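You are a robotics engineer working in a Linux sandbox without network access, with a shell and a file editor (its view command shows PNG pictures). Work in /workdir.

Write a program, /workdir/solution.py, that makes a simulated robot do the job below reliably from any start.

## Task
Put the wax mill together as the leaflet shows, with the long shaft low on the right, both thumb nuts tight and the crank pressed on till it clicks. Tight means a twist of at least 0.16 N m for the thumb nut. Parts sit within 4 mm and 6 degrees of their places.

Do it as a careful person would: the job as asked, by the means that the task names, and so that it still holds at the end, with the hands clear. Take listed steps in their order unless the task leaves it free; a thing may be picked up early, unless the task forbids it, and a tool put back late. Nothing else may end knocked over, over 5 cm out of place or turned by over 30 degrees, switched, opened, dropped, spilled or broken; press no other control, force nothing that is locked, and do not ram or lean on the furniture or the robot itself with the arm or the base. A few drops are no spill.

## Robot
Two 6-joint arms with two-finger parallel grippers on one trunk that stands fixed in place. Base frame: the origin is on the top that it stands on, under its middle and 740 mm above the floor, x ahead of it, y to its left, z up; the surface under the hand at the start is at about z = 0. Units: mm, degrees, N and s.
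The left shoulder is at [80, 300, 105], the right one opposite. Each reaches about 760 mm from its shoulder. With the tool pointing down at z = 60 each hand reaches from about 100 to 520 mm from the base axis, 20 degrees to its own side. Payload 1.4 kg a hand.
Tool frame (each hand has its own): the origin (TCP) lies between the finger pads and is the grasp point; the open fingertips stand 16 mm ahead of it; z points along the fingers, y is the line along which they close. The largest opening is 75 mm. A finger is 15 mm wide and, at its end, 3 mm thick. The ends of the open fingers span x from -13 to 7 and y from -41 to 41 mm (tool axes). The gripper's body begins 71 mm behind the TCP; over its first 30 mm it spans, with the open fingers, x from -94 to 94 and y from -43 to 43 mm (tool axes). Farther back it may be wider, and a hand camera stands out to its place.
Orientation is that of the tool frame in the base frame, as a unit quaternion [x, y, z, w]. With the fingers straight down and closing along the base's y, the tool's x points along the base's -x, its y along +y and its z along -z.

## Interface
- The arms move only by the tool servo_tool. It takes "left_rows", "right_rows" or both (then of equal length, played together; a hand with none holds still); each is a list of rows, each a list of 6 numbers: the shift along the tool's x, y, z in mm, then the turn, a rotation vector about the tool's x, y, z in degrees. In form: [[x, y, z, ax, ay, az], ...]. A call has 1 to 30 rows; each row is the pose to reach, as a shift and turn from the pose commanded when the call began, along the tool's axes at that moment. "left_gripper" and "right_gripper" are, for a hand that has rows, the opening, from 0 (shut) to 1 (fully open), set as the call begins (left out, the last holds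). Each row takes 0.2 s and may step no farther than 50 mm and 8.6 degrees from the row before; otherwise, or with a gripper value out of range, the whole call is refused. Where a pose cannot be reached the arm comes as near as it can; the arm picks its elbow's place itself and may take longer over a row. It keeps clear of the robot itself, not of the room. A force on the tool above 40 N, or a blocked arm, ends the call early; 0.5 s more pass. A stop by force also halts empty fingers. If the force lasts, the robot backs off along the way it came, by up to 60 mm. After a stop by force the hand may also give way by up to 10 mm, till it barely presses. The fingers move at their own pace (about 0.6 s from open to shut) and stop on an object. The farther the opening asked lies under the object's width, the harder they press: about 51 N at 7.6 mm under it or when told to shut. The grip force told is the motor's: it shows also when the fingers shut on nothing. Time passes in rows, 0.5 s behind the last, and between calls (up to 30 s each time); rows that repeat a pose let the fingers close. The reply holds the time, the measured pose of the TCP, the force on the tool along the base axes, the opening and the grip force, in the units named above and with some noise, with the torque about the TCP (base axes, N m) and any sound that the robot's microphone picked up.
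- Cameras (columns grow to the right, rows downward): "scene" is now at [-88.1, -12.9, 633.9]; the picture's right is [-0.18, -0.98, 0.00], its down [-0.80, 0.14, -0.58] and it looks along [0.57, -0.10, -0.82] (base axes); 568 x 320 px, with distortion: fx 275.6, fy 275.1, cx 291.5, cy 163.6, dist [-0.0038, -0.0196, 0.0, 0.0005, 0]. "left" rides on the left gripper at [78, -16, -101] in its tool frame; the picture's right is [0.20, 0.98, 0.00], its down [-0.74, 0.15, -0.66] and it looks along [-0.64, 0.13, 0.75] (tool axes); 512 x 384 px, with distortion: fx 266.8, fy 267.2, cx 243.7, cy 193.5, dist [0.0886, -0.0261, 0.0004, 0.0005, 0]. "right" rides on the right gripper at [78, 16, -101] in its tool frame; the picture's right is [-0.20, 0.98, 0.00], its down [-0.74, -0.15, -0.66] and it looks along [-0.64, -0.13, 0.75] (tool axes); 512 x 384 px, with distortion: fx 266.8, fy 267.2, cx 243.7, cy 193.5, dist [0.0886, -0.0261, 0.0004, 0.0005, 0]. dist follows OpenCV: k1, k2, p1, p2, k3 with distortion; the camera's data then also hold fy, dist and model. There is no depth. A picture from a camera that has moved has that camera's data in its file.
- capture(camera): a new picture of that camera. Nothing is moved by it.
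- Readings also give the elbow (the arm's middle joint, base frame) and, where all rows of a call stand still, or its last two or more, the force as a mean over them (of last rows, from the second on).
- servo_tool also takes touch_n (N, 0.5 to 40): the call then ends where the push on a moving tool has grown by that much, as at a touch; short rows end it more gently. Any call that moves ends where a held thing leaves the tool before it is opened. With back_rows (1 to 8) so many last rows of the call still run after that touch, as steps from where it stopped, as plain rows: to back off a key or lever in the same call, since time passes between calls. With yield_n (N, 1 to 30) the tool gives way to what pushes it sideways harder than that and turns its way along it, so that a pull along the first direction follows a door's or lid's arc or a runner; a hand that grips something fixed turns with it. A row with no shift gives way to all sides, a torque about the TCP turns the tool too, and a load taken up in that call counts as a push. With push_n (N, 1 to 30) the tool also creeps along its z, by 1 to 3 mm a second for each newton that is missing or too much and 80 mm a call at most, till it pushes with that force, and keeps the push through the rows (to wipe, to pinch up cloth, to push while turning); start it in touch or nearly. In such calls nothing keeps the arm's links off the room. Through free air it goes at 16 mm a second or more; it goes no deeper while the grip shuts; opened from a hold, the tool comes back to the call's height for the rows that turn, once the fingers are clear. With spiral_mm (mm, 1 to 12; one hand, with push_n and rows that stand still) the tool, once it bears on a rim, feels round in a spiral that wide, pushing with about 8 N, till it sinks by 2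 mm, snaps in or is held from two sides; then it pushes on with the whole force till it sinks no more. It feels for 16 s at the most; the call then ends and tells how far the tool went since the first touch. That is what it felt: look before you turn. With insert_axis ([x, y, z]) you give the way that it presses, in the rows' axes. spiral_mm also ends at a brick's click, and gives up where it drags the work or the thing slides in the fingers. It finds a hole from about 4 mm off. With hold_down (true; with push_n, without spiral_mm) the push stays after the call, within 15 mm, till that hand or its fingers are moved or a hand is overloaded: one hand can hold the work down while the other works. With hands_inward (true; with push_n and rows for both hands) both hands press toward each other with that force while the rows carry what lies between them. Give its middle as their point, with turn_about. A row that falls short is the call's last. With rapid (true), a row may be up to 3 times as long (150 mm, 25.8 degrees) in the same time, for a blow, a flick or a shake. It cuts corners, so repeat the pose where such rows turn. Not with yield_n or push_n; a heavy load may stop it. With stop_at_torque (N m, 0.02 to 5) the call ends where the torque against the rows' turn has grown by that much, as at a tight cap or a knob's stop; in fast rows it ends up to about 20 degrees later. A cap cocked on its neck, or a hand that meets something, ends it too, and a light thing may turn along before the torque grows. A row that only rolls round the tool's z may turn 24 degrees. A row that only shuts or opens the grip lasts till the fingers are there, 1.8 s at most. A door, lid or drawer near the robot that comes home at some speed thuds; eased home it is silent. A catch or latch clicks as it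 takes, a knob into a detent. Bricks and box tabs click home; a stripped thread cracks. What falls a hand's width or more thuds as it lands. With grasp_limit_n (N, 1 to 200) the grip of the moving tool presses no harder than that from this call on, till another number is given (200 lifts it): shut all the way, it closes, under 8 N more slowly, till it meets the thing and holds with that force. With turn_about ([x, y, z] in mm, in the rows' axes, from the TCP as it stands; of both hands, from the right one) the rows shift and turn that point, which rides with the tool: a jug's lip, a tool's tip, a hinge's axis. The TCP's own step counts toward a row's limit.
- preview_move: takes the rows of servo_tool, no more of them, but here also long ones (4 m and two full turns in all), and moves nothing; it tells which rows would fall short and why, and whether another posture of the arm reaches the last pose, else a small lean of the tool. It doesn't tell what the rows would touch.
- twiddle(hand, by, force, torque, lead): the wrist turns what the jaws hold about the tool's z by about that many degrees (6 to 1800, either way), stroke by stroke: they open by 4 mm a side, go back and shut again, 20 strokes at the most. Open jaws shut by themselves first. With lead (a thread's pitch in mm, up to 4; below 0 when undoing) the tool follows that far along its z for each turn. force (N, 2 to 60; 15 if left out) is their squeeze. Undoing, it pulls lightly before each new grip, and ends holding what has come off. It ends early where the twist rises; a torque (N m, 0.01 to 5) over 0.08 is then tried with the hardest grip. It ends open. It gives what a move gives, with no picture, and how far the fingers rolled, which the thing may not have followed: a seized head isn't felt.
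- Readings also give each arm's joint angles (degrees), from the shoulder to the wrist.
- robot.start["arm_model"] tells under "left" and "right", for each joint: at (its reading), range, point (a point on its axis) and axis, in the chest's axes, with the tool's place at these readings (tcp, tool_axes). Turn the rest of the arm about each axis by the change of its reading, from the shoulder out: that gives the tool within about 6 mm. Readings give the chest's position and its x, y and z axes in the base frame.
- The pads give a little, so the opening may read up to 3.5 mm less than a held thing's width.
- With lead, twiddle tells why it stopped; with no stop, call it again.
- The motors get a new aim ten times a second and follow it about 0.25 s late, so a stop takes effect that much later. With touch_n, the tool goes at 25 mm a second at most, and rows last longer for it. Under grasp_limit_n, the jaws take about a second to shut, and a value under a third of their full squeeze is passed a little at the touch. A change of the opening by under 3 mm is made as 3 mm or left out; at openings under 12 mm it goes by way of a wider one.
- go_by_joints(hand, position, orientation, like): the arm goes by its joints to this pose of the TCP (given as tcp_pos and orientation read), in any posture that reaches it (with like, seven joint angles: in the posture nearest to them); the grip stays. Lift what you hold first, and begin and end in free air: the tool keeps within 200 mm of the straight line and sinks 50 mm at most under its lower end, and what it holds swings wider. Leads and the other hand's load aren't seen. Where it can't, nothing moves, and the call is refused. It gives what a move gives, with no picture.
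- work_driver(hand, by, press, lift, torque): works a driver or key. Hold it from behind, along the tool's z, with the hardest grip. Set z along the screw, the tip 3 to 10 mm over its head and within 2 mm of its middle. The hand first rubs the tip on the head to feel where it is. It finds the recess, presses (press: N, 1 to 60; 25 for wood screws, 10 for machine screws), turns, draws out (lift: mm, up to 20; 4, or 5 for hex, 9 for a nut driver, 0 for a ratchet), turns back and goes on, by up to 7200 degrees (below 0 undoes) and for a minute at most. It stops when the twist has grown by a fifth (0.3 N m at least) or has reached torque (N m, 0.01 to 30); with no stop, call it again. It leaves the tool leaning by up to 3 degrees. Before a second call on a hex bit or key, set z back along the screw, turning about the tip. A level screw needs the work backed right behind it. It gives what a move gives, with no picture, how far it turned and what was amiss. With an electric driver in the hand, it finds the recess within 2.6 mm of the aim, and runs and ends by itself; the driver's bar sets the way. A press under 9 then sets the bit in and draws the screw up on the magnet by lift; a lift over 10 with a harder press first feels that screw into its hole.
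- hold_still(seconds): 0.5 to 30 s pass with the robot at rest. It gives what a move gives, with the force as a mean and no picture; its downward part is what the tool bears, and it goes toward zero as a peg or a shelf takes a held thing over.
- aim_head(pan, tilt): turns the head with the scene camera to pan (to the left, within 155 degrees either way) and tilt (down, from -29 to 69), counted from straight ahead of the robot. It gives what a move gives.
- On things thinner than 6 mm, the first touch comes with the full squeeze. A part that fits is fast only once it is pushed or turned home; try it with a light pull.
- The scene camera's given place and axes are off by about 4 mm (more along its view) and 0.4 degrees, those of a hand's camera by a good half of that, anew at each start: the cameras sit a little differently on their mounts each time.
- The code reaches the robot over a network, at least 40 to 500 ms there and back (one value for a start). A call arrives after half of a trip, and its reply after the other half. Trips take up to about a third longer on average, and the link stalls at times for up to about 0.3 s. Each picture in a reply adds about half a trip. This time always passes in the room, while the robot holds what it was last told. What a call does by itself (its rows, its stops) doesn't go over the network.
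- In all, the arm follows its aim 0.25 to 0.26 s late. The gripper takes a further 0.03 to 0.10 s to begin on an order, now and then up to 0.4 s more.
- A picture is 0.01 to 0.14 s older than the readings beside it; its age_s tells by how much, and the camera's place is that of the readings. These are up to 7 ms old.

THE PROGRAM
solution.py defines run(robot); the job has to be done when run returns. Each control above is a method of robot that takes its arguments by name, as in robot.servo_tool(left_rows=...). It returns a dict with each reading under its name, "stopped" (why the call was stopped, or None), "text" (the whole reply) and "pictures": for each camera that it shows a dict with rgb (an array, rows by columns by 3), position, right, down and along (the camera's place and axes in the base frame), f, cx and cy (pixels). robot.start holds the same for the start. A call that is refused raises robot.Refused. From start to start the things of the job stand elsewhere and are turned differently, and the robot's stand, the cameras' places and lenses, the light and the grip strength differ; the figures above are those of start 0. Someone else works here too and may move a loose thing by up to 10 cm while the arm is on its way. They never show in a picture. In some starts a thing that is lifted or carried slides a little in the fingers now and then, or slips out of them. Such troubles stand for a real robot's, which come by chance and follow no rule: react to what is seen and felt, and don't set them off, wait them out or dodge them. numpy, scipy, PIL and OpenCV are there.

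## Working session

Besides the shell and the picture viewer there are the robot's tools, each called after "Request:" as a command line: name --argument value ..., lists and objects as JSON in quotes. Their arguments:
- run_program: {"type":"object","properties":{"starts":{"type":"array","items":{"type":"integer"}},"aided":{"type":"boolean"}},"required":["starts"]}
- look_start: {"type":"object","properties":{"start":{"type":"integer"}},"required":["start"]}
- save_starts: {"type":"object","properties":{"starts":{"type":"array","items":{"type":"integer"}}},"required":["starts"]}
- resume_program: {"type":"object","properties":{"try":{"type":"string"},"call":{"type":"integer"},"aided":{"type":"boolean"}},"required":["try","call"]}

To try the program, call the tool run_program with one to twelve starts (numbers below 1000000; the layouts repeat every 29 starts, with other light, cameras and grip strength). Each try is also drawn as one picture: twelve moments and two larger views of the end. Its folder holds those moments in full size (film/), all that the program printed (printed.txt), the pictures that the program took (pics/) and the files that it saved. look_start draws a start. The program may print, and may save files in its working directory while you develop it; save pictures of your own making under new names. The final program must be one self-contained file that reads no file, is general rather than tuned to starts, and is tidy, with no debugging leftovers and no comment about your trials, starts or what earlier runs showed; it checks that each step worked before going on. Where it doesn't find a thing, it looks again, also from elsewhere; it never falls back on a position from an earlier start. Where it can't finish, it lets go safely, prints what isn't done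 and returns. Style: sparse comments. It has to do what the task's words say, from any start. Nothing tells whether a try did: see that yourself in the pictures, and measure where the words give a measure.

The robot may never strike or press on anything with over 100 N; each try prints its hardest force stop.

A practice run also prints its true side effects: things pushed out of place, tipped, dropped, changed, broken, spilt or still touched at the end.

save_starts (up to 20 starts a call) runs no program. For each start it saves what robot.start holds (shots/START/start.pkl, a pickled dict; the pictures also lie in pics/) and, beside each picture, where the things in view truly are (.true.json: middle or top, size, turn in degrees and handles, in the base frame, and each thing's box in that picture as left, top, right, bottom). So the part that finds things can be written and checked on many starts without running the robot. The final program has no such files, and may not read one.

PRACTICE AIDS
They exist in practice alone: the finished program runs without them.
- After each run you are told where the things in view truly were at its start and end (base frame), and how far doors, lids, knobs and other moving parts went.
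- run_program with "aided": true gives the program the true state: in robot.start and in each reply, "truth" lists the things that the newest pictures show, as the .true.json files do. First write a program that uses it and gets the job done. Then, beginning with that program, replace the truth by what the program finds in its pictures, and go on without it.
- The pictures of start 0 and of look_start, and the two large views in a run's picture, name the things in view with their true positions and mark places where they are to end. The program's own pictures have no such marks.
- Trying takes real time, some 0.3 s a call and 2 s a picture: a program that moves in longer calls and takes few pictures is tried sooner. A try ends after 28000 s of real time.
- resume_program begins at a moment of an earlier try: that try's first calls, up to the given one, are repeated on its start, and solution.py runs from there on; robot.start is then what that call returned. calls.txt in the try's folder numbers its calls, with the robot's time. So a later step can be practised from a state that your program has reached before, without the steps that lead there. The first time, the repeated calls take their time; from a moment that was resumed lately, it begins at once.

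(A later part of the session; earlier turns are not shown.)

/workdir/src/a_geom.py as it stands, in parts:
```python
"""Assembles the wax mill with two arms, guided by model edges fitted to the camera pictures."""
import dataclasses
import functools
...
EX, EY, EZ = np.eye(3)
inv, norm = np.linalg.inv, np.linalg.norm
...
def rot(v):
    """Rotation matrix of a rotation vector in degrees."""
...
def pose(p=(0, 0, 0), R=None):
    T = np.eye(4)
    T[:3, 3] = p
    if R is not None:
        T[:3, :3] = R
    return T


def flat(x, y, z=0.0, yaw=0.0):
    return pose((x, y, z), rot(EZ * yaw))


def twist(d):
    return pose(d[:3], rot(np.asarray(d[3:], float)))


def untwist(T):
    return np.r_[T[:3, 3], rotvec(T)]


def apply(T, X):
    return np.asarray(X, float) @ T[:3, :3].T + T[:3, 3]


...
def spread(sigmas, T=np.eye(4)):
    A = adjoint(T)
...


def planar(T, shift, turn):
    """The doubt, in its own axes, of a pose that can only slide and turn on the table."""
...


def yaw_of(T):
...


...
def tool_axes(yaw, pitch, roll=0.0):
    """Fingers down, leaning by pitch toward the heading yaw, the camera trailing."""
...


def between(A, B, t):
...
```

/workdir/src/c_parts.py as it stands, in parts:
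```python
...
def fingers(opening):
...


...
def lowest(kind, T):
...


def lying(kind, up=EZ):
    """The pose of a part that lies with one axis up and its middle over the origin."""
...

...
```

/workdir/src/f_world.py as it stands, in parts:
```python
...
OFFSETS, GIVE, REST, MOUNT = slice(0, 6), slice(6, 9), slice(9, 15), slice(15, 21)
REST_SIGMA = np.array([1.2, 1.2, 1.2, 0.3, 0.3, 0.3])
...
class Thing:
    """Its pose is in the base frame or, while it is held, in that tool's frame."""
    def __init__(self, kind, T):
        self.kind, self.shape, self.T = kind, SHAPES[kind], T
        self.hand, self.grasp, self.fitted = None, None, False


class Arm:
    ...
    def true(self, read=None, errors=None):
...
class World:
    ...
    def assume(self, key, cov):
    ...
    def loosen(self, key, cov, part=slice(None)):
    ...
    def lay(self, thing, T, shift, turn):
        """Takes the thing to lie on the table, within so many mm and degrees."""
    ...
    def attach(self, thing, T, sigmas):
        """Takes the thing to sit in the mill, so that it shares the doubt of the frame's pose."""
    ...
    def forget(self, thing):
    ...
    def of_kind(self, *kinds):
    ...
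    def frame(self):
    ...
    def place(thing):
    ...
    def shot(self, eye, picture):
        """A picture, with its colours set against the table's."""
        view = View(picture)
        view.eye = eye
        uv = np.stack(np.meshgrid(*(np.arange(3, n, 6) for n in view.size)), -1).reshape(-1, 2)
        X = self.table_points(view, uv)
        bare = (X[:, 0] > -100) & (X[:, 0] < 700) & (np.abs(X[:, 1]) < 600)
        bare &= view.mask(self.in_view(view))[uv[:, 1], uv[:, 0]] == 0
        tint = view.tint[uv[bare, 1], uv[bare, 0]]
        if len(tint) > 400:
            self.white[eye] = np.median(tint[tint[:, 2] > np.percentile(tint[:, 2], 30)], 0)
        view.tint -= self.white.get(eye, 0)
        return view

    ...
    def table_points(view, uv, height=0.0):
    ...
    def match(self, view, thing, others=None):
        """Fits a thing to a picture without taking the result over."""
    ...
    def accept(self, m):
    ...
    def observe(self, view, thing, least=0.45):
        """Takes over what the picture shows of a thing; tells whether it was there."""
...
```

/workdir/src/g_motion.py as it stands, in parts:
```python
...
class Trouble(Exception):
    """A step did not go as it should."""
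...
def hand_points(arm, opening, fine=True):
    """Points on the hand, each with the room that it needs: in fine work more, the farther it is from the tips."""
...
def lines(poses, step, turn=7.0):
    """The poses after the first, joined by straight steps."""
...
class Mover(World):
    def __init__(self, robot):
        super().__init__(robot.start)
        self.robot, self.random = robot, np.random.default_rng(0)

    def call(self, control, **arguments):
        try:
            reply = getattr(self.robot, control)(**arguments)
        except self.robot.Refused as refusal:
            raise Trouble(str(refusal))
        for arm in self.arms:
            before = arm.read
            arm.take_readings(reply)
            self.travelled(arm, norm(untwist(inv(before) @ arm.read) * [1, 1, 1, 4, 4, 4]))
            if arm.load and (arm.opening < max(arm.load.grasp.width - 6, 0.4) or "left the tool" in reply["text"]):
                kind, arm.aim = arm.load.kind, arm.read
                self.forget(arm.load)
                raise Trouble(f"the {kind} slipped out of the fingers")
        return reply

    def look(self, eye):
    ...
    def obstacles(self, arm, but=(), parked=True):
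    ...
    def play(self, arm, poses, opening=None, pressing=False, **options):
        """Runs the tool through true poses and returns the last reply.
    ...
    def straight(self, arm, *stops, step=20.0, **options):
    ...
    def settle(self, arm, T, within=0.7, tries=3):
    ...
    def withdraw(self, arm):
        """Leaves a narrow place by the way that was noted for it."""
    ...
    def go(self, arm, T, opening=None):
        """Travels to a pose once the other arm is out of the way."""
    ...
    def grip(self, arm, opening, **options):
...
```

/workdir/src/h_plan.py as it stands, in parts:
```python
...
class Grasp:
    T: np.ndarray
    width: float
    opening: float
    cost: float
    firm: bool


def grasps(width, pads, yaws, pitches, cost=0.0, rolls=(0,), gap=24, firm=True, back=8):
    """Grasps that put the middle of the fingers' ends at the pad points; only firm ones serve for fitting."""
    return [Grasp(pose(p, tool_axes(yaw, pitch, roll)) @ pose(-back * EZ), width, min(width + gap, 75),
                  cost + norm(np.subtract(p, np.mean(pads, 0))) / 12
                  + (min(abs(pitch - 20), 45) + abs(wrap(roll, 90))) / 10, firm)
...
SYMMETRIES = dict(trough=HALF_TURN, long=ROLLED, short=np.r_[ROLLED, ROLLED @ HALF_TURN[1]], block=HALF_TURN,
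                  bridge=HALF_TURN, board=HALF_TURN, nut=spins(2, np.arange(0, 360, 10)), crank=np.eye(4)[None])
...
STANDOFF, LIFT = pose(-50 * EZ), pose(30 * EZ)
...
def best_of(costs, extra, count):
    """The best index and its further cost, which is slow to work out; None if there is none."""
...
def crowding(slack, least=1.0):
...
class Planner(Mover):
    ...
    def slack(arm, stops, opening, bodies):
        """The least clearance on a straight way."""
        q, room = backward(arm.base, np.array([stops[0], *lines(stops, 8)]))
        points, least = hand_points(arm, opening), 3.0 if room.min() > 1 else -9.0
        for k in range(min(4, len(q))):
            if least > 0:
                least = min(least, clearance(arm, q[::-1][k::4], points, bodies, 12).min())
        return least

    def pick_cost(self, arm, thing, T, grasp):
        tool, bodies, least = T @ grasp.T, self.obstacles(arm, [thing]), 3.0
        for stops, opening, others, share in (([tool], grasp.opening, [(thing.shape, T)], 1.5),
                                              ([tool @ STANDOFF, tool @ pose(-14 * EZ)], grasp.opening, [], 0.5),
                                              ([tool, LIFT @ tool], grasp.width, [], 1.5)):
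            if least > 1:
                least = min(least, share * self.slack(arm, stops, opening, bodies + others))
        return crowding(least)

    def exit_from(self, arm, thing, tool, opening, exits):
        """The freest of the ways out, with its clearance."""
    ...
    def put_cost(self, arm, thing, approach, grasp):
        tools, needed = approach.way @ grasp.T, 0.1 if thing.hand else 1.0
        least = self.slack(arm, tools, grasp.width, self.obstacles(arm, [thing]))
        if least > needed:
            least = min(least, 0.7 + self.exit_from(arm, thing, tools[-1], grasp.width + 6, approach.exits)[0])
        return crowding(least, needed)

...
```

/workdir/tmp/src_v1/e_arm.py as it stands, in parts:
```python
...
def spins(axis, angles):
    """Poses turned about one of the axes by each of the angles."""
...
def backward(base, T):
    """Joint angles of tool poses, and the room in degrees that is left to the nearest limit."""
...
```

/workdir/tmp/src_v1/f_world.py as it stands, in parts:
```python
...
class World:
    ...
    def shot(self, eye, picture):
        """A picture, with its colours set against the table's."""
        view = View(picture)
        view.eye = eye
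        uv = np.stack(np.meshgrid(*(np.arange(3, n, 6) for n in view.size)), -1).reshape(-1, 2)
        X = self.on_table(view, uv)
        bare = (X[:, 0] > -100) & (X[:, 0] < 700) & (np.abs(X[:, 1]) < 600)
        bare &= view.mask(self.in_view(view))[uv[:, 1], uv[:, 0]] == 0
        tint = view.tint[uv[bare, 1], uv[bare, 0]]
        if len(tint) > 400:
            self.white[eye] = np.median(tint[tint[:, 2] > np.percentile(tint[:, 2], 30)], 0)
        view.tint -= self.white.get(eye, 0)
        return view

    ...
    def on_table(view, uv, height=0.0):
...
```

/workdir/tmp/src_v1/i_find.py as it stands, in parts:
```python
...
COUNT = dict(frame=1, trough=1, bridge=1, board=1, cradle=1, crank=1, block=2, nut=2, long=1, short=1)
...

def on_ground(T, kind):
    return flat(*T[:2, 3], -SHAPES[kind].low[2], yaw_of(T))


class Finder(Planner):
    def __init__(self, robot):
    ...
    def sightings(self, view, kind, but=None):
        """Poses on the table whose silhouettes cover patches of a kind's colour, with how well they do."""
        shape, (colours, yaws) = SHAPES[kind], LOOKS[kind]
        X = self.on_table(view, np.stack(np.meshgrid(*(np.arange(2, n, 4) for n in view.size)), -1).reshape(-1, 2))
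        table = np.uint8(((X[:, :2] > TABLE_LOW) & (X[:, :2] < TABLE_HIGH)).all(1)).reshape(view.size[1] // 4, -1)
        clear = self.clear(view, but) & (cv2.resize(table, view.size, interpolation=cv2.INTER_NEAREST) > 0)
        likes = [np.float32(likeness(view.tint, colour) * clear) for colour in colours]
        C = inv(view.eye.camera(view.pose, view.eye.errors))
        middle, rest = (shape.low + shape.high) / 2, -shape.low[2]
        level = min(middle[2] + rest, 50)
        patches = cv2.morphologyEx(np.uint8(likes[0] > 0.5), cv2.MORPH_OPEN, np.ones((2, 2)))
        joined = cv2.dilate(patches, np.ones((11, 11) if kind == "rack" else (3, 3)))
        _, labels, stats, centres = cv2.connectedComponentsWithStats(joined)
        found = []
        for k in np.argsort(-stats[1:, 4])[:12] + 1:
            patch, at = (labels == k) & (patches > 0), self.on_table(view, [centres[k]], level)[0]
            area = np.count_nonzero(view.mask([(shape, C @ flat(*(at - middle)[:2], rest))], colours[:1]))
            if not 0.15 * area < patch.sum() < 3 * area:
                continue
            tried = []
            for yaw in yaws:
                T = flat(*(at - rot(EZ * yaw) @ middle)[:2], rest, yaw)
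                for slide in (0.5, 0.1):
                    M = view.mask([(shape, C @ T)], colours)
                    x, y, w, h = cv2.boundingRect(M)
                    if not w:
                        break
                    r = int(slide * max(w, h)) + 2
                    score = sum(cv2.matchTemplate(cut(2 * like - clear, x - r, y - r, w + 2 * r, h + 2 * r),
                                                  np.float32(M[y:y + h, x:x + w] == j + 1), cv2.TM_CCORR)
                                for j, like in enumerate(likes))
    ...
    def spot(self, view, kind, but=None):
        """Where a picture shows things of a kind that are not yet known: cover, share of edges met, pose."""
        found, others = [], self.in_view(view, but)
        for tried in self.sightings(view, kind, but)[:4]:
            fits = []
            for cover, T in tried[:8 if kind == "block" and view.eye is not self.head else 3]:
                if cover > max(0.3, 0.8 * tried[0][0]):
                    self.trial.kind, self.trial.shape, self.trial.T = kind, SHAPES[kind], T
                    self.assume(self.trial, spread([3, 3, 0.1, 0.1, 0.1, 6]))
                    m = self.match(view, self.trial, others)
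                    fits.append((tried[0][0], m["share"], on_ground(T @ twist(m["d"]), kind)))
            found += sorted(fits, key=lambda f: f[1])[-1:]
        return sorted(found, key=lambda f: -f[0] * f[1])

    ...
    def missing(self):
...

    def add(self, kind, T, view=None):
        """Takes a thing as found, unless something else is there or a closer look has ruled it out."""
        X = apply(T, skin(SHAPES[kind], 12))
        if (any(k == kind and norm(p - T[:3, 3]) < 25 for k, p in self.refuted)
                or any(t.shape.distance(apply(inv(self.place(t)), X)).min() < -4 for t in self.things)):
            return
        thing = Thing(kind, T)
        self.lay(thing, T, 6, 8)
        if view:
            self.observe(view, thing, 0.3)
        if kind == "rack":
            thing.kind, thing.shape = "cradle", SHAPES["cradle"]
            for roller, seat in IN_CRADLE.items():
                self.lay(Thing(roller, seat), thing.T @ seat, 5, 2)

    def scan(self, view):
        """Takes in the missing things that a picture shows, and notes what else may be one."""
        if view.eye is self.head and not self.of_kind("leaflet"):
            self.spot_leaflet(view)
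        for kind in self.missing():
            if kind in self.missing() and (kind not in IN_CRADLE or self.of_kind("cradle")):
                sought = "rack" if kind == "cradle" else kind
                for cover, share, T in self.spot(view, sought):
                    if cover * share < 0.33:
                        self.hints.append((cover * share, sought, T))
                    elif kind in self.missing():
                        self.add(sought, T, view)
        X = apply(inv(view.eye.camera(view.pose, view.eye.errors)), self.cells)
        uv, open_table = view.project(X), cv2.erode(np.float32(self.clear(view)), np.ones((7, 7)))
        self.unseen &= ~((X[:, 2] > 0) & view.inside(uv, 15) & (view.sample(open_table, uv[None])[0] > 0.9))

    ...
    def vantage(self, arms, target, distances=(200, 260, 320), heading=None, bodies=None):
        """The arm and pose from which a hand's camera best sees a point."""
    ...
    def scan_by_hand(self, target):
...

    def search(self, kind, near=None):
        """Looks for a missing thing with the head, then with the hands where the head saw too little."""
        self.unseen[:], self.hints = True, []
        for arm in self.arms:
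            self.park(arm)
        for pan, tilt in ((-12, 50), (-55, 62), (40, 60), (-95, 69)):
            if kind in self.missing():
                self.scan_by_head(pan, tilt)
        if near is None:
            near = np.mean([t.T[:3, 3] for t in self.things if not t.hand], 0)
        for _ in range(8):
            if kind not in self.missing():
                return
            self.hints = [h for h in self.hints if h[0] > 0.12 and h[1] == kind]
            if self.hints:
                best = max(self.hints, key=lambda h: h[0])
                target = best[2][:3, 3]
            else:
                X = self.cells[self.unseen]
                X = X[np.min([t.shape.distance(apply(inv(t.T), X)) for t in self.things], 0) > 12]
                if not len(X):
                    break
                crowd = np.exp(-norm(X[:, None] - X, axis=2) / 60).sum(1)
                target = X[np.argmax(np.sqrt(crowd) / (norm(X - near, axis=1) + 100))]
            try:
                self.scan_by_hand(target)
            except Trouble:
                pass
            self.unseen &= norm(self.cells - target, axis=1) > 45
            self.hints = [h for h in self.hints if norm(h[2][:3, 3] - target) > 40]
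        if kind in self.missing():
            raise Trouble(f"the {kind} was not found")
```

```bash
cd /workdir; python3 - <<'E'
import re
def sub(f,a,b,n=1):
    s=open(f).read(); assert s.count(a)>=1,(f,a); open(f,'w').write(s.replace(a,b) if n==0 else s.replace(a,b,n))
sub('src/a_geom.py','import dataclasses','import contextlib\nimport dataclasses')
h='src/h_plan.py'
sub(h,'''    firm: bool

''','''    firm: bool

    @property
    def release(self):
        return max(self.width + 8, 27)

''')
sub(h,'hand_points(arm, opening), 3.0 if room','hand_points(arm, opening), 3.5 if room')
sub(h,'''        tool, bodies, least = T @ grasp.T, self.obstacles(arm, [thing]), 3.0
        for stops, opening, others, share in (([tool], grasp.opening, [(thing.shape, T)], 1.5),
                                              ([tool @ STANDOFF, tool @ pose(-14 * EZ)], grasp.opening, [], 0.5),
                                              ([tool, LIFT @ tool], grasp.width, [], 1.5)):
            if least > 1:
                least = min(least, share * self.slack(arm, stops, opening, bodies + others))
''','''        tool, bodies, least = T @ grasp.T, self.obstacles(arm, [thing]), 3.0
        for stops, opening, others, bonus in (([tool], grasp.opening, [(thing.shape, T)], 0.4),
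                                              ([tool @ STANDOFF, tool @ pose(-14 * EZ)], grasp.opening, [], -1),
                                              ([tool, LIFT @ tool], grasp.width, [], 0.4)):
            if least > 1:
                least = min(least, bonus + self.slack(arm, stops, opening, bodies + others))
''')
sub(h,'grasp.width + 6, approach.exits','grasp.release - 2, approach.exits')
f='src/f_world.py'
sub(f,'self.hand, self.grasp, self.fitted = None, None, False','self.hand, self.grasp, self.placed, self.fitted = None, None, False, False')
g='src/g_motion.py'
sub(g,'self.robot, self.random = robot, np.random.default_rng(0)','self.robot, self.random, self.clicks = robot, np.random.default_rng(0), 0')
sub(g,'''            raise Trouble(str(refusal))
''','''            raise Trouble(str(refusal))
        self.clicks += "click" in reply["text"].partition("heard")[2]
''')
i='src/i_find.py'
sub(i,'self.on_table(','self.table_points(',0)
sub(i,'''def on_ground(T, kind):
    return flat(*T[:2, 3], -SHAPES[kind].low[2], yaw_of(T))


''','')
sub(i,'''        middle, rest = (shape.low + shape.high) / 2, -shape.low[2]
        level = min(middle[2] + rest, 50)
''','''        rests = [lying(kind) if kind not in self.fallen else lying(kind, up)
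                 for up in (SIDES.get(kind, [EZ]) if kind in self.fallen else [EZ])]
        turns = [flat(0, 0, 0, yaw) @ rests[0] for yaw in yaws]
        turns += [flat(0, 0, 0, yaw) @ rest for rest in rests[1:] for yaw in range(0, 360, 20)]
        middle, level = (shape.low + shape.high) / 2, min((shape.high - shape.low)[2] / 2, 50)
''')
sub(i,'''        rests = [lying(kind) if kind not in self.fallen else lying(kind, up)
                 for up in (SIDES.get(kind, [EZ]) if kind in self.fallen else [EZ])]
        turns = [flat(0, 0, 0, yaw) @ rests[0] for yaw in yaws]
        turns += [flat(0, 0, 0, yaw) @ rest for rest in rests[1:] for yaw in range(0, 360, 20)]
''','''        turns = [flat(0, 0, 0, yaw) @ lying(kind) for yaw in yaws]
        if kind in self.fallen:
            turns += [flat(0, 0, 0, yaw) @ lying(kind, up) for up in SIDES.get(kind, ())[1:] for yaw in range(0, 360, 20)]
''')
sub(i,'C @ flat(*(at - middle)[:2], rest))]','C @ flat(*at[:2]) @ lying(kind))]')
sub(i,'''            for yaw in yaws:
                T = flat(*(at - rot(EZ * yaw) @ middle)[:2], rest, yaw)
''','''            for turn in turns:
                T = flat(*at[:2]) @ turn
''')
sub(i,'''            for cover, T in tried[:8 if kind == "block" and view.eye is not self.head else 3]:
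''','''            count = (8 if kind == "block" and view.eye is not self.head else 3) * (3 if kind in self.fallen else 1)
            for cover, T in tried[:count]:
''')
sub(i,'spread([3, 3, 0.1, 0.1, 0.1, 6])','planar(T, 3, 6)')
sub(i,'on_ground(T @ twist(m["d"]), kind)','on_table(kind, T @ twist(m["d"]))')
sub(i,'''        if (any(k == kind and norm(p - T[:3, 3]) < 25 for k, p in self.refuted)
                or any(''','''        if (view.eye is self.head and any(k == kind and norm(p - T[:3, 3]) < 25 for k, p in self.refuted)
                or any(''')
sub(i,'def add(self, kind, T, view=None):','def add(self, kind, T, view):')
sub(i,'''        if view:
            self.observe(view, thing, 0.3)
''','''        self.observe(view, thing, 0.3)
''')
sub(i,'def search(self, kind, near=None):','def search(self, kind):')
sub(i,'''        if near is None:
            near = np.mean([t.T[:3, 3] for t in self.things if not t.hand], 0)
''','''        near = self.last_seen.get(kind, np.mean([t.T[:3, 3] for t in self.things] or self.cells, 0))
''')
sub(i,'''            try:
                self.scan_by_hand(target)
            except Trouble:
                pass
''','''            with contextlib.suppress(Trouble):
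                self.scan_by_hand(target)
''')
sub(i,'''        if kind in self.missing():
            raise Trouble(f"the {kind} was not found")
''','''        if kind in self.missing():
            self.fallen.add(kind)
            self.refuted = [r for r in self.refuted if r[0] != kind]
''')
E
cat > src/j_hands.py <<'E'
from i_find import *


# ---------------------------------------------------------------- taking and leaving parts

# How far a part may have moved in the fingers (tool axes) or in the mill: hardly, a little, much.
SLIPS = [(0.3, 0.1, 0.3, 0.2, 0.5, 0.2), (2.5, 0.6, 2.5, 1.5, 5, 1.5), (7, 1.5, 7, 4, 14, 4)]
SHAKES = [spread([shift] * 3 + [turn] * 3) for shift, turn in ((0.5, 0.6), (2.5, 4), (6, 9))]
HARDEST = 200


class Handler(Finder):
    def calibrate(self, arm):
        """Learns the arm's errors from the frame, seen from several sides, and the camera's from the fingers."""
        tips = Thing("tips", np.eye(4))
        tips.hand = arm
        self.assume(tips, spread([0.4, 0.4, 0.4, 0.1, 0.1, 0.1]))
        seen = 0
        for x, y, z in ((0.6, 0.5, -0.6), (0.1, 0.75, -0.65), (0.8, 0.2, -0.55), (0.4, 0.4, -0.8), (0.5, 0.7, -0.5)):
            target = apply(self.frame.T, (0, 0, 90))
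            self.go(arm, self.vantage([arm], target, (260, 300), np.array([x, -arm.side * y, z]), [self.frame])[1], 75)
            view = self.look(arm)
            m = self.match(view, tips, [])
            if m["share"] > 0.33:
                self.accept(m)
            seen += self.observe(view, self.frame, 0.33)
            self.scan(view)
            if seen == 3:
                break
        if seen < 2:
            self.forget(self.frame)
            raise Trouble(f"the {arm.hand} camera does not show the frame where it should be")

    def look_at_mill(self, arm):
        view = self.look(arm)
        for thing in [self.frame] + [t for t in self.of_kind("bridge") if t.fitted]:
            self.observe(view, thing, 0.33)
        return view

    def track(self, view, thing, doubts, least=0.3):
        """Follows a thing that may have moved by any of the doubts; tells whether it is there, or None if hidden."""
        cov, best = self.cov, None
        for k, doubt in enumerate(doubts):
            self.cov = cov.copy()
            self.loosen(thing, doubt)
            m = self.match(view, thing)
            if best is None or m["share"] - 0.06 * k > best[0]:
                best = m["share"] - 0.06 * k, m, self.cov
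        found = bool(best[1]["share"] > least) if best[1]["length"] > 80 else None
        self.cov = best[2] if found else cov
        if found:
            self.accept(best[1])
        return found

    def confirm(self, arm, thing):
        """Looks at a part that is to be taken and follows it if it lies elsewhere."""
        view = self.look_at_mill(arm)
        if lowest(thing.kind, thing.T) > 4:
            found = self.track(view, thing, SHAKES[:2 if thing.kind in IN_CRADLE else 3])
        else:
            self.loosen(thing, planar(thing.T, 0.5, 1))
            m = self.match(view, thing)
            rivals = [(share, T) for cover, share, T in self.spot(view, thing.kind, thing)
                      if cover > 0.4 and norm(T[:3, 3] - thing.T[:3, 3]) < 130]
            share, T = min(rivals, key=lambda r: norm(r[1][:3, 3] - thing.T[:3, 3]), default=(0, None))
            if share > m["share"] + 0.05:
                self.lay(thing, T, 4, 5)
                m = self.match(view, thing)
            if found := m["share"] > 0.3:
                self.accept(m)
        if not found:
            self.refuted.append((thing.kind, thing.T[:3, 3]))
            self.forget(thing)
            raise Trouble(f"the {thing.kind} is not where it was")

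    def stays(self, arm, thing, turn, within):
        """Whether a look shows a part so near to its known pose that the planned grasp still serves."""
        before = thing.T @ turn
        self.confirm(arm, thing)
        change = untwist(inv(before) @ thing.T @ turn)
        return norm(change[:3]) < within and norm(change[3:]) < 15

    def pick(self, thing, side):
        for _ in range(4):
            plan = self.plan(thing, side)
            arm, grasp, turn = plan.arm, plan.grasp, inv(thing.T) @ plan.picked
            self.go(arm, plan.picked @ grasp.T @ STANDOFF, grasp.opening)
            if self.stays(arm, thing, turn, 15):
                tool = thing.T @ turn @ grasp.T
                arm.way_out = [tool @ STANDOFF]
                self.straight(arm, tool @ pose(-14 * EZ), tool @ pose(-1.5 * EZ), step=14)
                if self.stays(arm, thing, turn, 6):
                    self.settle(arm, thing.T @ turn @ grasp.T, 1.5, 1)
                    return self.close_on(arm, thing, turn, grasp)
                self.withdraw(arm)
        raise Trouble(f"the {thing.kind} did not stay put")

    def close_on(self, arm, thing, turn, grasp):
        self.grip(arm, 0, grasp_limit_n=HARDEST)
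        if not max(grasp.width - 4.5, 0.4) < arm.opening < grasp.width + 3:
            self.grip(arm, grasp.opening)
            self.fallen.add(thing.kind)
            self.loosen(thing, planar(thing.T, 4, 8))
            raise Trouble(f"the fingers did not close on the {thing.kind}")
        off = untwist(inv(arm.true()) @ thing.T @ turn @ grasp.T) * [1, 0, 1, 0, 1, 0]
        thing.T, thing.hand, thing.grasp, arm.load = twist(off) @ inv(grasp.T), arm, grasp, thing
        self.assume(thing, spread([1.5, 0.5, 1.5, 1, 2, 1], inv(thing.T)))
        arm.way_out = [LIFT @ arm.true()]
        self.withdraw(arm)
        self.inspect(arm)

    def inspect(self, arm, pressing=False):
        """Looks at the mill and at what a hand holds."""
        thing = arm.load
        if pressing:
            self.loosen(arm, np.diag(REST_SIGMA ** 2) * 2, REST)
        seen = self.track(self.look_at_mill(arm), thing, [spread(s, inv(thing.T)) for s in SLIPS])
        if seen is False and not pressing:
            self.fallen.add(thing.kind)
            raise Trouble(f"the {thing.kind} is no longer held as it was")

    def carry(self, thing, T, step=12.0):
        self.straight(thing.hand, T @ inv(thing.T), step=step)

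    def align(self, thing, approach, k, within=0.7):
        """Brings a held part to one of the poses on its way, by sight."""
        for tries in range(6):
            self.inspect(thing.hand)
            miss = norm(untwist(inv(approach.way[k]) @ self.place(thing)) * [1, 1, 1, 0.5, 0.5, 0.5])
            if miss < within + 0.25 * tries:
                return
            self.carry(thing, approach.way[k])
        raise Trouble(f"the {thing.kind} could not be lined up")

    def bring(self, thing, approach):
        """Takes a held part to where it is about to touch."""
        arm, first = thing.hand, approach.way[0] @ inv(thing.T)
        if norm((self.place(thing) - approach.way[1])[:2, 3]) < 20 and self.slack(
                arm, [arm.true(), first], arm.opening, self.obstacles(arm)) > 0.5:
            self.straight(arm, first, step=15)
        else:
            self.go(arm, first)
        self.align(thing, approach, 0, 1.5 if thing.kind == "trough" else 3)
        arm.way_out = [arm.true()]
        self.carry(thing, approach.way[1])
        self.align(thing, approach, 1)
        arm.way_out.insert(0, arm.true())

    def press(self, arm, *stops, step=5.0, **options):
        """Leads the tool through poses, as far as it will go."""
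        return self.play(arm, lines([arm.true(arm.aim), *stops], step), pressing=True, **options)

    def loose_hold(self, thing):
        """Notes that a part no longer moves with the hand."""
        arm = thing.hand
        thing.T, thing.hand, arm.load = self.place(thing), None, None
        self.attach(thing, thing.T, [1] * 6)

    def let_go(self, thing, exits):
        arm = thing.hand
        self.loose_hold(thing)
        self.leave(arm, thing, exits)

    def leave(self, arm, thing, exits):
        self.press(arm, arm.true(between(arm.read, arm.aim, 0.3)))
        arm.way_out = self.exit_from(arm, thing, arm.true(), thing.grasp.release - 2, exits)[1]
        self.grip(arm, thing.grasp.release)
        self.withdraw(arm)

    def lay_down(self, thing, approach):
        arm = thing.hand
        self.go(arm, approach.way[0] @ inv(thing.T))
        with contextlib.suppress(Trouble):
            self.inspect(arm)
        if arm.load:
            arm.way_out = [arm.true()]
            self.press(arm, pose(-3 * EZ) @ approach.way[2] @ inv(thing.T), touch_n=20)
            self.let_go(thing, approach.exits)
            self.lay(thing, on_table(thing.kind, thing.T), 3, 5)

    def poke(self, thing, point, direction, depths, clicks=None):
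        """Pushes on a point of a part with shut fingertips, ever deeper, until a further click if that is asked."""
        turns = np.array([pose(R=tool_axes(yaw, pitch)) for yaw in range(-180, 180, 15) for pitch in range(0, 75, 8)])
        tools = pose(point) @ turns @ pose((-2, 0, -15))
        ways = np.array([pose(-18 * direction) @ tools @ STANDOFF, pose(-18 * direction) @ tools,
                         pose(-3 * direction) @ tools]).swapaxes(0, 1)
        room = np.array([backward(arm.base, ways)[1].min(1) for arm in self.arms])
        straightness = tools[:, :3, 2] @ direction
        costs = np.where((room > 5) & (straightness > 0.65), 40 / np.maximum(room, 1) - 12 * straightness, np.inf)
        found = best_of(costs, lambda a, k: crowding(self.slack(self.arms[a], ways[k], 0, self.obstacles(self.arms[a]))), 80)[0]
        if not found:
            raise Trouble(f"the {thing.kind} cannot be pushed")
        arm, way = self.arms[found[0]], inv(self.frame.T) @ ways[found[1]]
        self.go(arm, self.frame.T @ way[0], 0)
        for k in (1, 2):
            self.look_at_mill(arm)
            arm.way_out.insert(0, arm.true())
            self.straight(arm, self.frame.T @ way[k], step=12)
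        for depth in depths:
            stopped = self.press(arm, pose((3 + depth) * direction) @ self.frame.T @ way[2], step=3)["stopped"]
            if stopped or clicks is not None and self.clicks > clicks:
                break
        self.withdraw(arm)
        return arm
E
cat > src/k_job.py <<'E'
from j_hands import *


# ---------------------------------------------------------------- the job

STEPS = [("trough", 1), ("long", 1), ("short", 1), ("block", 1), ("block", -1), ("bridge", 1),
         ("nut", 1), ("nut", -1), ("board", 1), ("crank", 1)]
# Where a part that has not come all the way down is tapped, in its seat's axes.
TAP_POINTS = dict(trough=(-27.5, 0, 46), block=(0, 0, 29.7), bridge=(0, 0, 27.7), board=(-6, 0, 11.7))
STROKE, STROKE_GRIP, TIGHT = 100, 15, 0.22


def seat(kind, side):
    """Where a part belongs in the mill."""
    return pose(dict(trough=(0, 0, BASE_TOP), long=(0, 0, SHAFT_Z), short=(0, 0, SHAFT_Z + 44),
                     block=(0, side * CHEEK_Y, BLOCK_Z), bridge=(0, 0, BRIDGE_Z), board=(PIN_X, 0, BRACKET_TOP),
                     nut=(side * STUD_X, side * CHEEK_Y, NUT_Z), crank=(0, SHOULDER_Y, SHAFT_Z))[kind])


class Job(Handler):
    def survey(self):
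        self.search("frame")
        if not self.of_kind("frame"):
            raise Trouble("the frame was not found")
        for arm in self.arms:
            self.calibrate(arm)
        self.find_all()

    def find_all(self):
        for kind in COUNT:
            if kind in self.missing():
                self.search(kind)

    def miss(self, thing, side):
        """A part's shift and turn from its seat, in the mill's axes."""
        P = inv(self.frame.T @ seat(thing.kind, side)) @ self.place(thing)
        if thing.kind in (*ROUND, "crank"):
            axis = ROUND.get(thing.kind, EY)
            return np.r_[P[:3, 3], np.degrees(np.cross(axis, P[:3, :3] @ axis))]
        return min((untwist(P @ S) for S in SYMMETRIES[thing.kind]), key=lambda d: norm(d[3:]))

    def sits(self, thing, side):
        miss = self.miss(thing, side)
        if thing.kind in IN_CRADLE:
            miss[1] = 0
        return norm(miss[:3]) < 3.3 and norm(miss[3:]) < 4.5

    def look_from_afar(self, thing, side):
        """Looks at a part's seat from a good place; tells whether the part is there or near it."""
        target = apply(thing.T, (thing.shape.low + thing.shape.high) / 2)
        heading = np.array([0.9, 0, -0.45] if thing.kind in ("trough", *IN_CRADLE) else [0.3, 0.75, -0.6])
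        if thing.kind in ("block", "nut"):
            heading[1] *= -side
        arm, T = self.vantage(self.arms, target, (170, 220, 270), heading, [thing, self.frame])
        self.go(arm, T, 75)
        return self.track(self.look_at_mill(arm), thing, SHAKES, 0.35)

    def choose(self, kind, side):
        """A loose part of a kind; one that was lost over the mill is first sought at its seat."""
        home = self.frame.T @ seat(kind, side)
        if kind in self.missing() and norm((self.last_seen.pop(kind + " ", home[:3, 3] + 99) - home[:3, 3])[:2]) < 40:
            thing = Thing(kind, home)
            self.lay(thing, home, 1, 1)
            self.attach(thing, home, [1] * 6)
            if self.look_from_afar(thing, side):
                thing.placed = self.sits(thing, side)
                return thing
            self.things.remove(thing)
        if all(t.fitted for t in self.of_kind(kind)):
            self.search(kind)
        loose = [t for t in self.of_kind(kind) if not t.fitted]
        if not loose:
            raise Trouble(f"the {kind} was not found")
        return max(loose, key=lambda t: (lowest(kind, t.T) > 4, side * t.T[1, 3]))

    def fetch(self, thing, side):
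        """Takes a part so that it can be fitted, laying it down in between where that is needed."""
        for _ in range(5):
            self.pick(thing, side)
            approach = self.plan(thing, side).approach
            if approach.frame:
                return approach
            self.lay_down(thing, approach)
            if thing not in self.things:
                break
        raise Trouble(f"the {thing.kind} could not be taken the right way")

    def lower(self, thing, approach):
        """Leads a part along the last stretch of its way; tells whether it came to the end."""
        arm, (A, B) = thing.hand, approach.way[1:3]
        length = norm((B - A)[:3, 3])
        direction = (B - A)[:3, 3] / length
        for depth in [d for d in (8, 15, 22) if d < length - 4] + [length + 3]:
            self.press(arm, pose(depth * direction) @ A @ inv(thing.T), step=8 if depth > 40 else 4)
            if depth < length and depth - (self.place(thing) - A)[:3, 3] @ direction > 6:
                return False
        if thing.kind == "trough":
            self.press(arm, *(pose(shift) @ B @ inv(thing.T) for shift in ((4, 0, -4), (-4, 0, -4), (0, 0, -4))), step=4)
        self.inspect(arm, True)
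        return (B - self.place(thing))[:3, 3] @ direction < 3

    def feel_in(self, thing, approach):
        arm, way = thing.hand, (approach.way[2] - approach.way[1])[:3, 3]
        axis = arm.true()[:3, :3].T @ way / norm(way)
        self.grip(arm, None, push_n=8, spiral_mm=4, insert_axis=axis.tolist())
        arm.aim = arm.read

    def insert(self, thing, approach):
        arm = thing.hand
        for attempt in range(4):
            if self.lower(thing, approach):
                return
            if attempt % 2 and thing.kind != "trough":
                self.feel_in(thing, approach)
                self.inspect(arm, True)
                short = norm((approach.way[2] - self.place(thing))[:3, 3])
                if short < 3.5:
                    return
            self.press(arm, approach.way[1] @ inv(thing.T))
            self.align(thing, approach, 1)
        raise Trouble(f"the {thing.kind} did not go in")

    def bed(self, thing, side, arm=None):
        """Makes sure that a part which was let go sits in its place."""
        for attempt in range(3):
            seen = arm and self.track(self.look_at_mill(arm), thing, SHAKES)
            if not (seen and self.sits(thing, side)):
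                seen = self.look_from_afar(thing, side)
            if seen and self.sits(thing, side):
                return
            miss = self.miss(thing, side)
            if not seen or attempt == 2 or thing.kind not in TAP_POINTS or norm(miss[:2]) > 6:
                break
            point = apply(self.frame.T @ seat(thing.kind, side), TAP_POINTS[thing.kind]) + max(miss[2], 0) * EZ
            arm = self.poke(thing, point, -EZ, [max(miss[2], 0) + 4])
        thing.placed = False
        if not seen:
            self.fallen.add(thing.kind)
            self.forget(thing)
        raise Trouble(f"the {thing.kind} does not sit in its place")

    def stroke_poses(self, thing, approach, height, angles):
        """The tool's poses as it turns a nut that stands at a height."""
        start = approach.stops[2].copy()
        start[2, 3] = height
        return self.frame.T @ start @ spins(2, -np.asarray(angles, float)) @ inv(thing.hold)

    def start_nut(self, thing, approach):
        """Turns a nut onto its stud, and keeps hold of it until a light pull shows that the thread has caught."""
        arm = thing.hand
        for attempt in range(4):
            thing.hold = thing.T
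            self.press(arm, *self.stroke_poses(thing, approach, STUD_TOP - 3, [0]), step=2)
            self.press(arm, *self.stroke_poses(thing, approach, STUD_TOP - 3, np.linspace(0, STROKE, 15)[1:]), step=20)
            self.inspect(arm, True)
            height = self.place(thing)[2, 3]
            self.press(arm, pose(7 * EZ) @ arm.true())
            if self.place(thing)[2, 3] - height < 3.5:
                self.press(arm, *self.stroke_poses(thing, approach, STUD_TOP - 1, [STROKE]))
                return
            self.play(arm, self.stroke_poses(thing, approach, STUD_TOP + 4, np.linspace(STROKE, 0, 14)))
            self.align(thing, approach, 1)
        raise Trouble("the nut did not catch the thread")

    def tighten(self, thing, side, arm, approach):
        angles = np.linspace(0, STROKE, 14)
        for _ in range(45):
            height = NUT_Z + self.miss(thing, side)[2]
            self.press(arm, arm.true(between(arm.read, arm.aim, 0.3)), opening=None) if False else None

    def fit(self, kind, side):
        thing, arm = self.choose(kind, side), None
        if not thing.placed:
            approach = self.fetch(thing, side)
            arm = thing.hand
            self.bring(thing, approach)
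            self.insert(thing, approach)
            self.let_go(thing, approach.exits)
            thing.placed = True
        self.bed(thing, side, arm)
        self.attach(thing, thing.T, [0.7] * 6)
        thing.fitted = True
E
```

```text
(no output)
```

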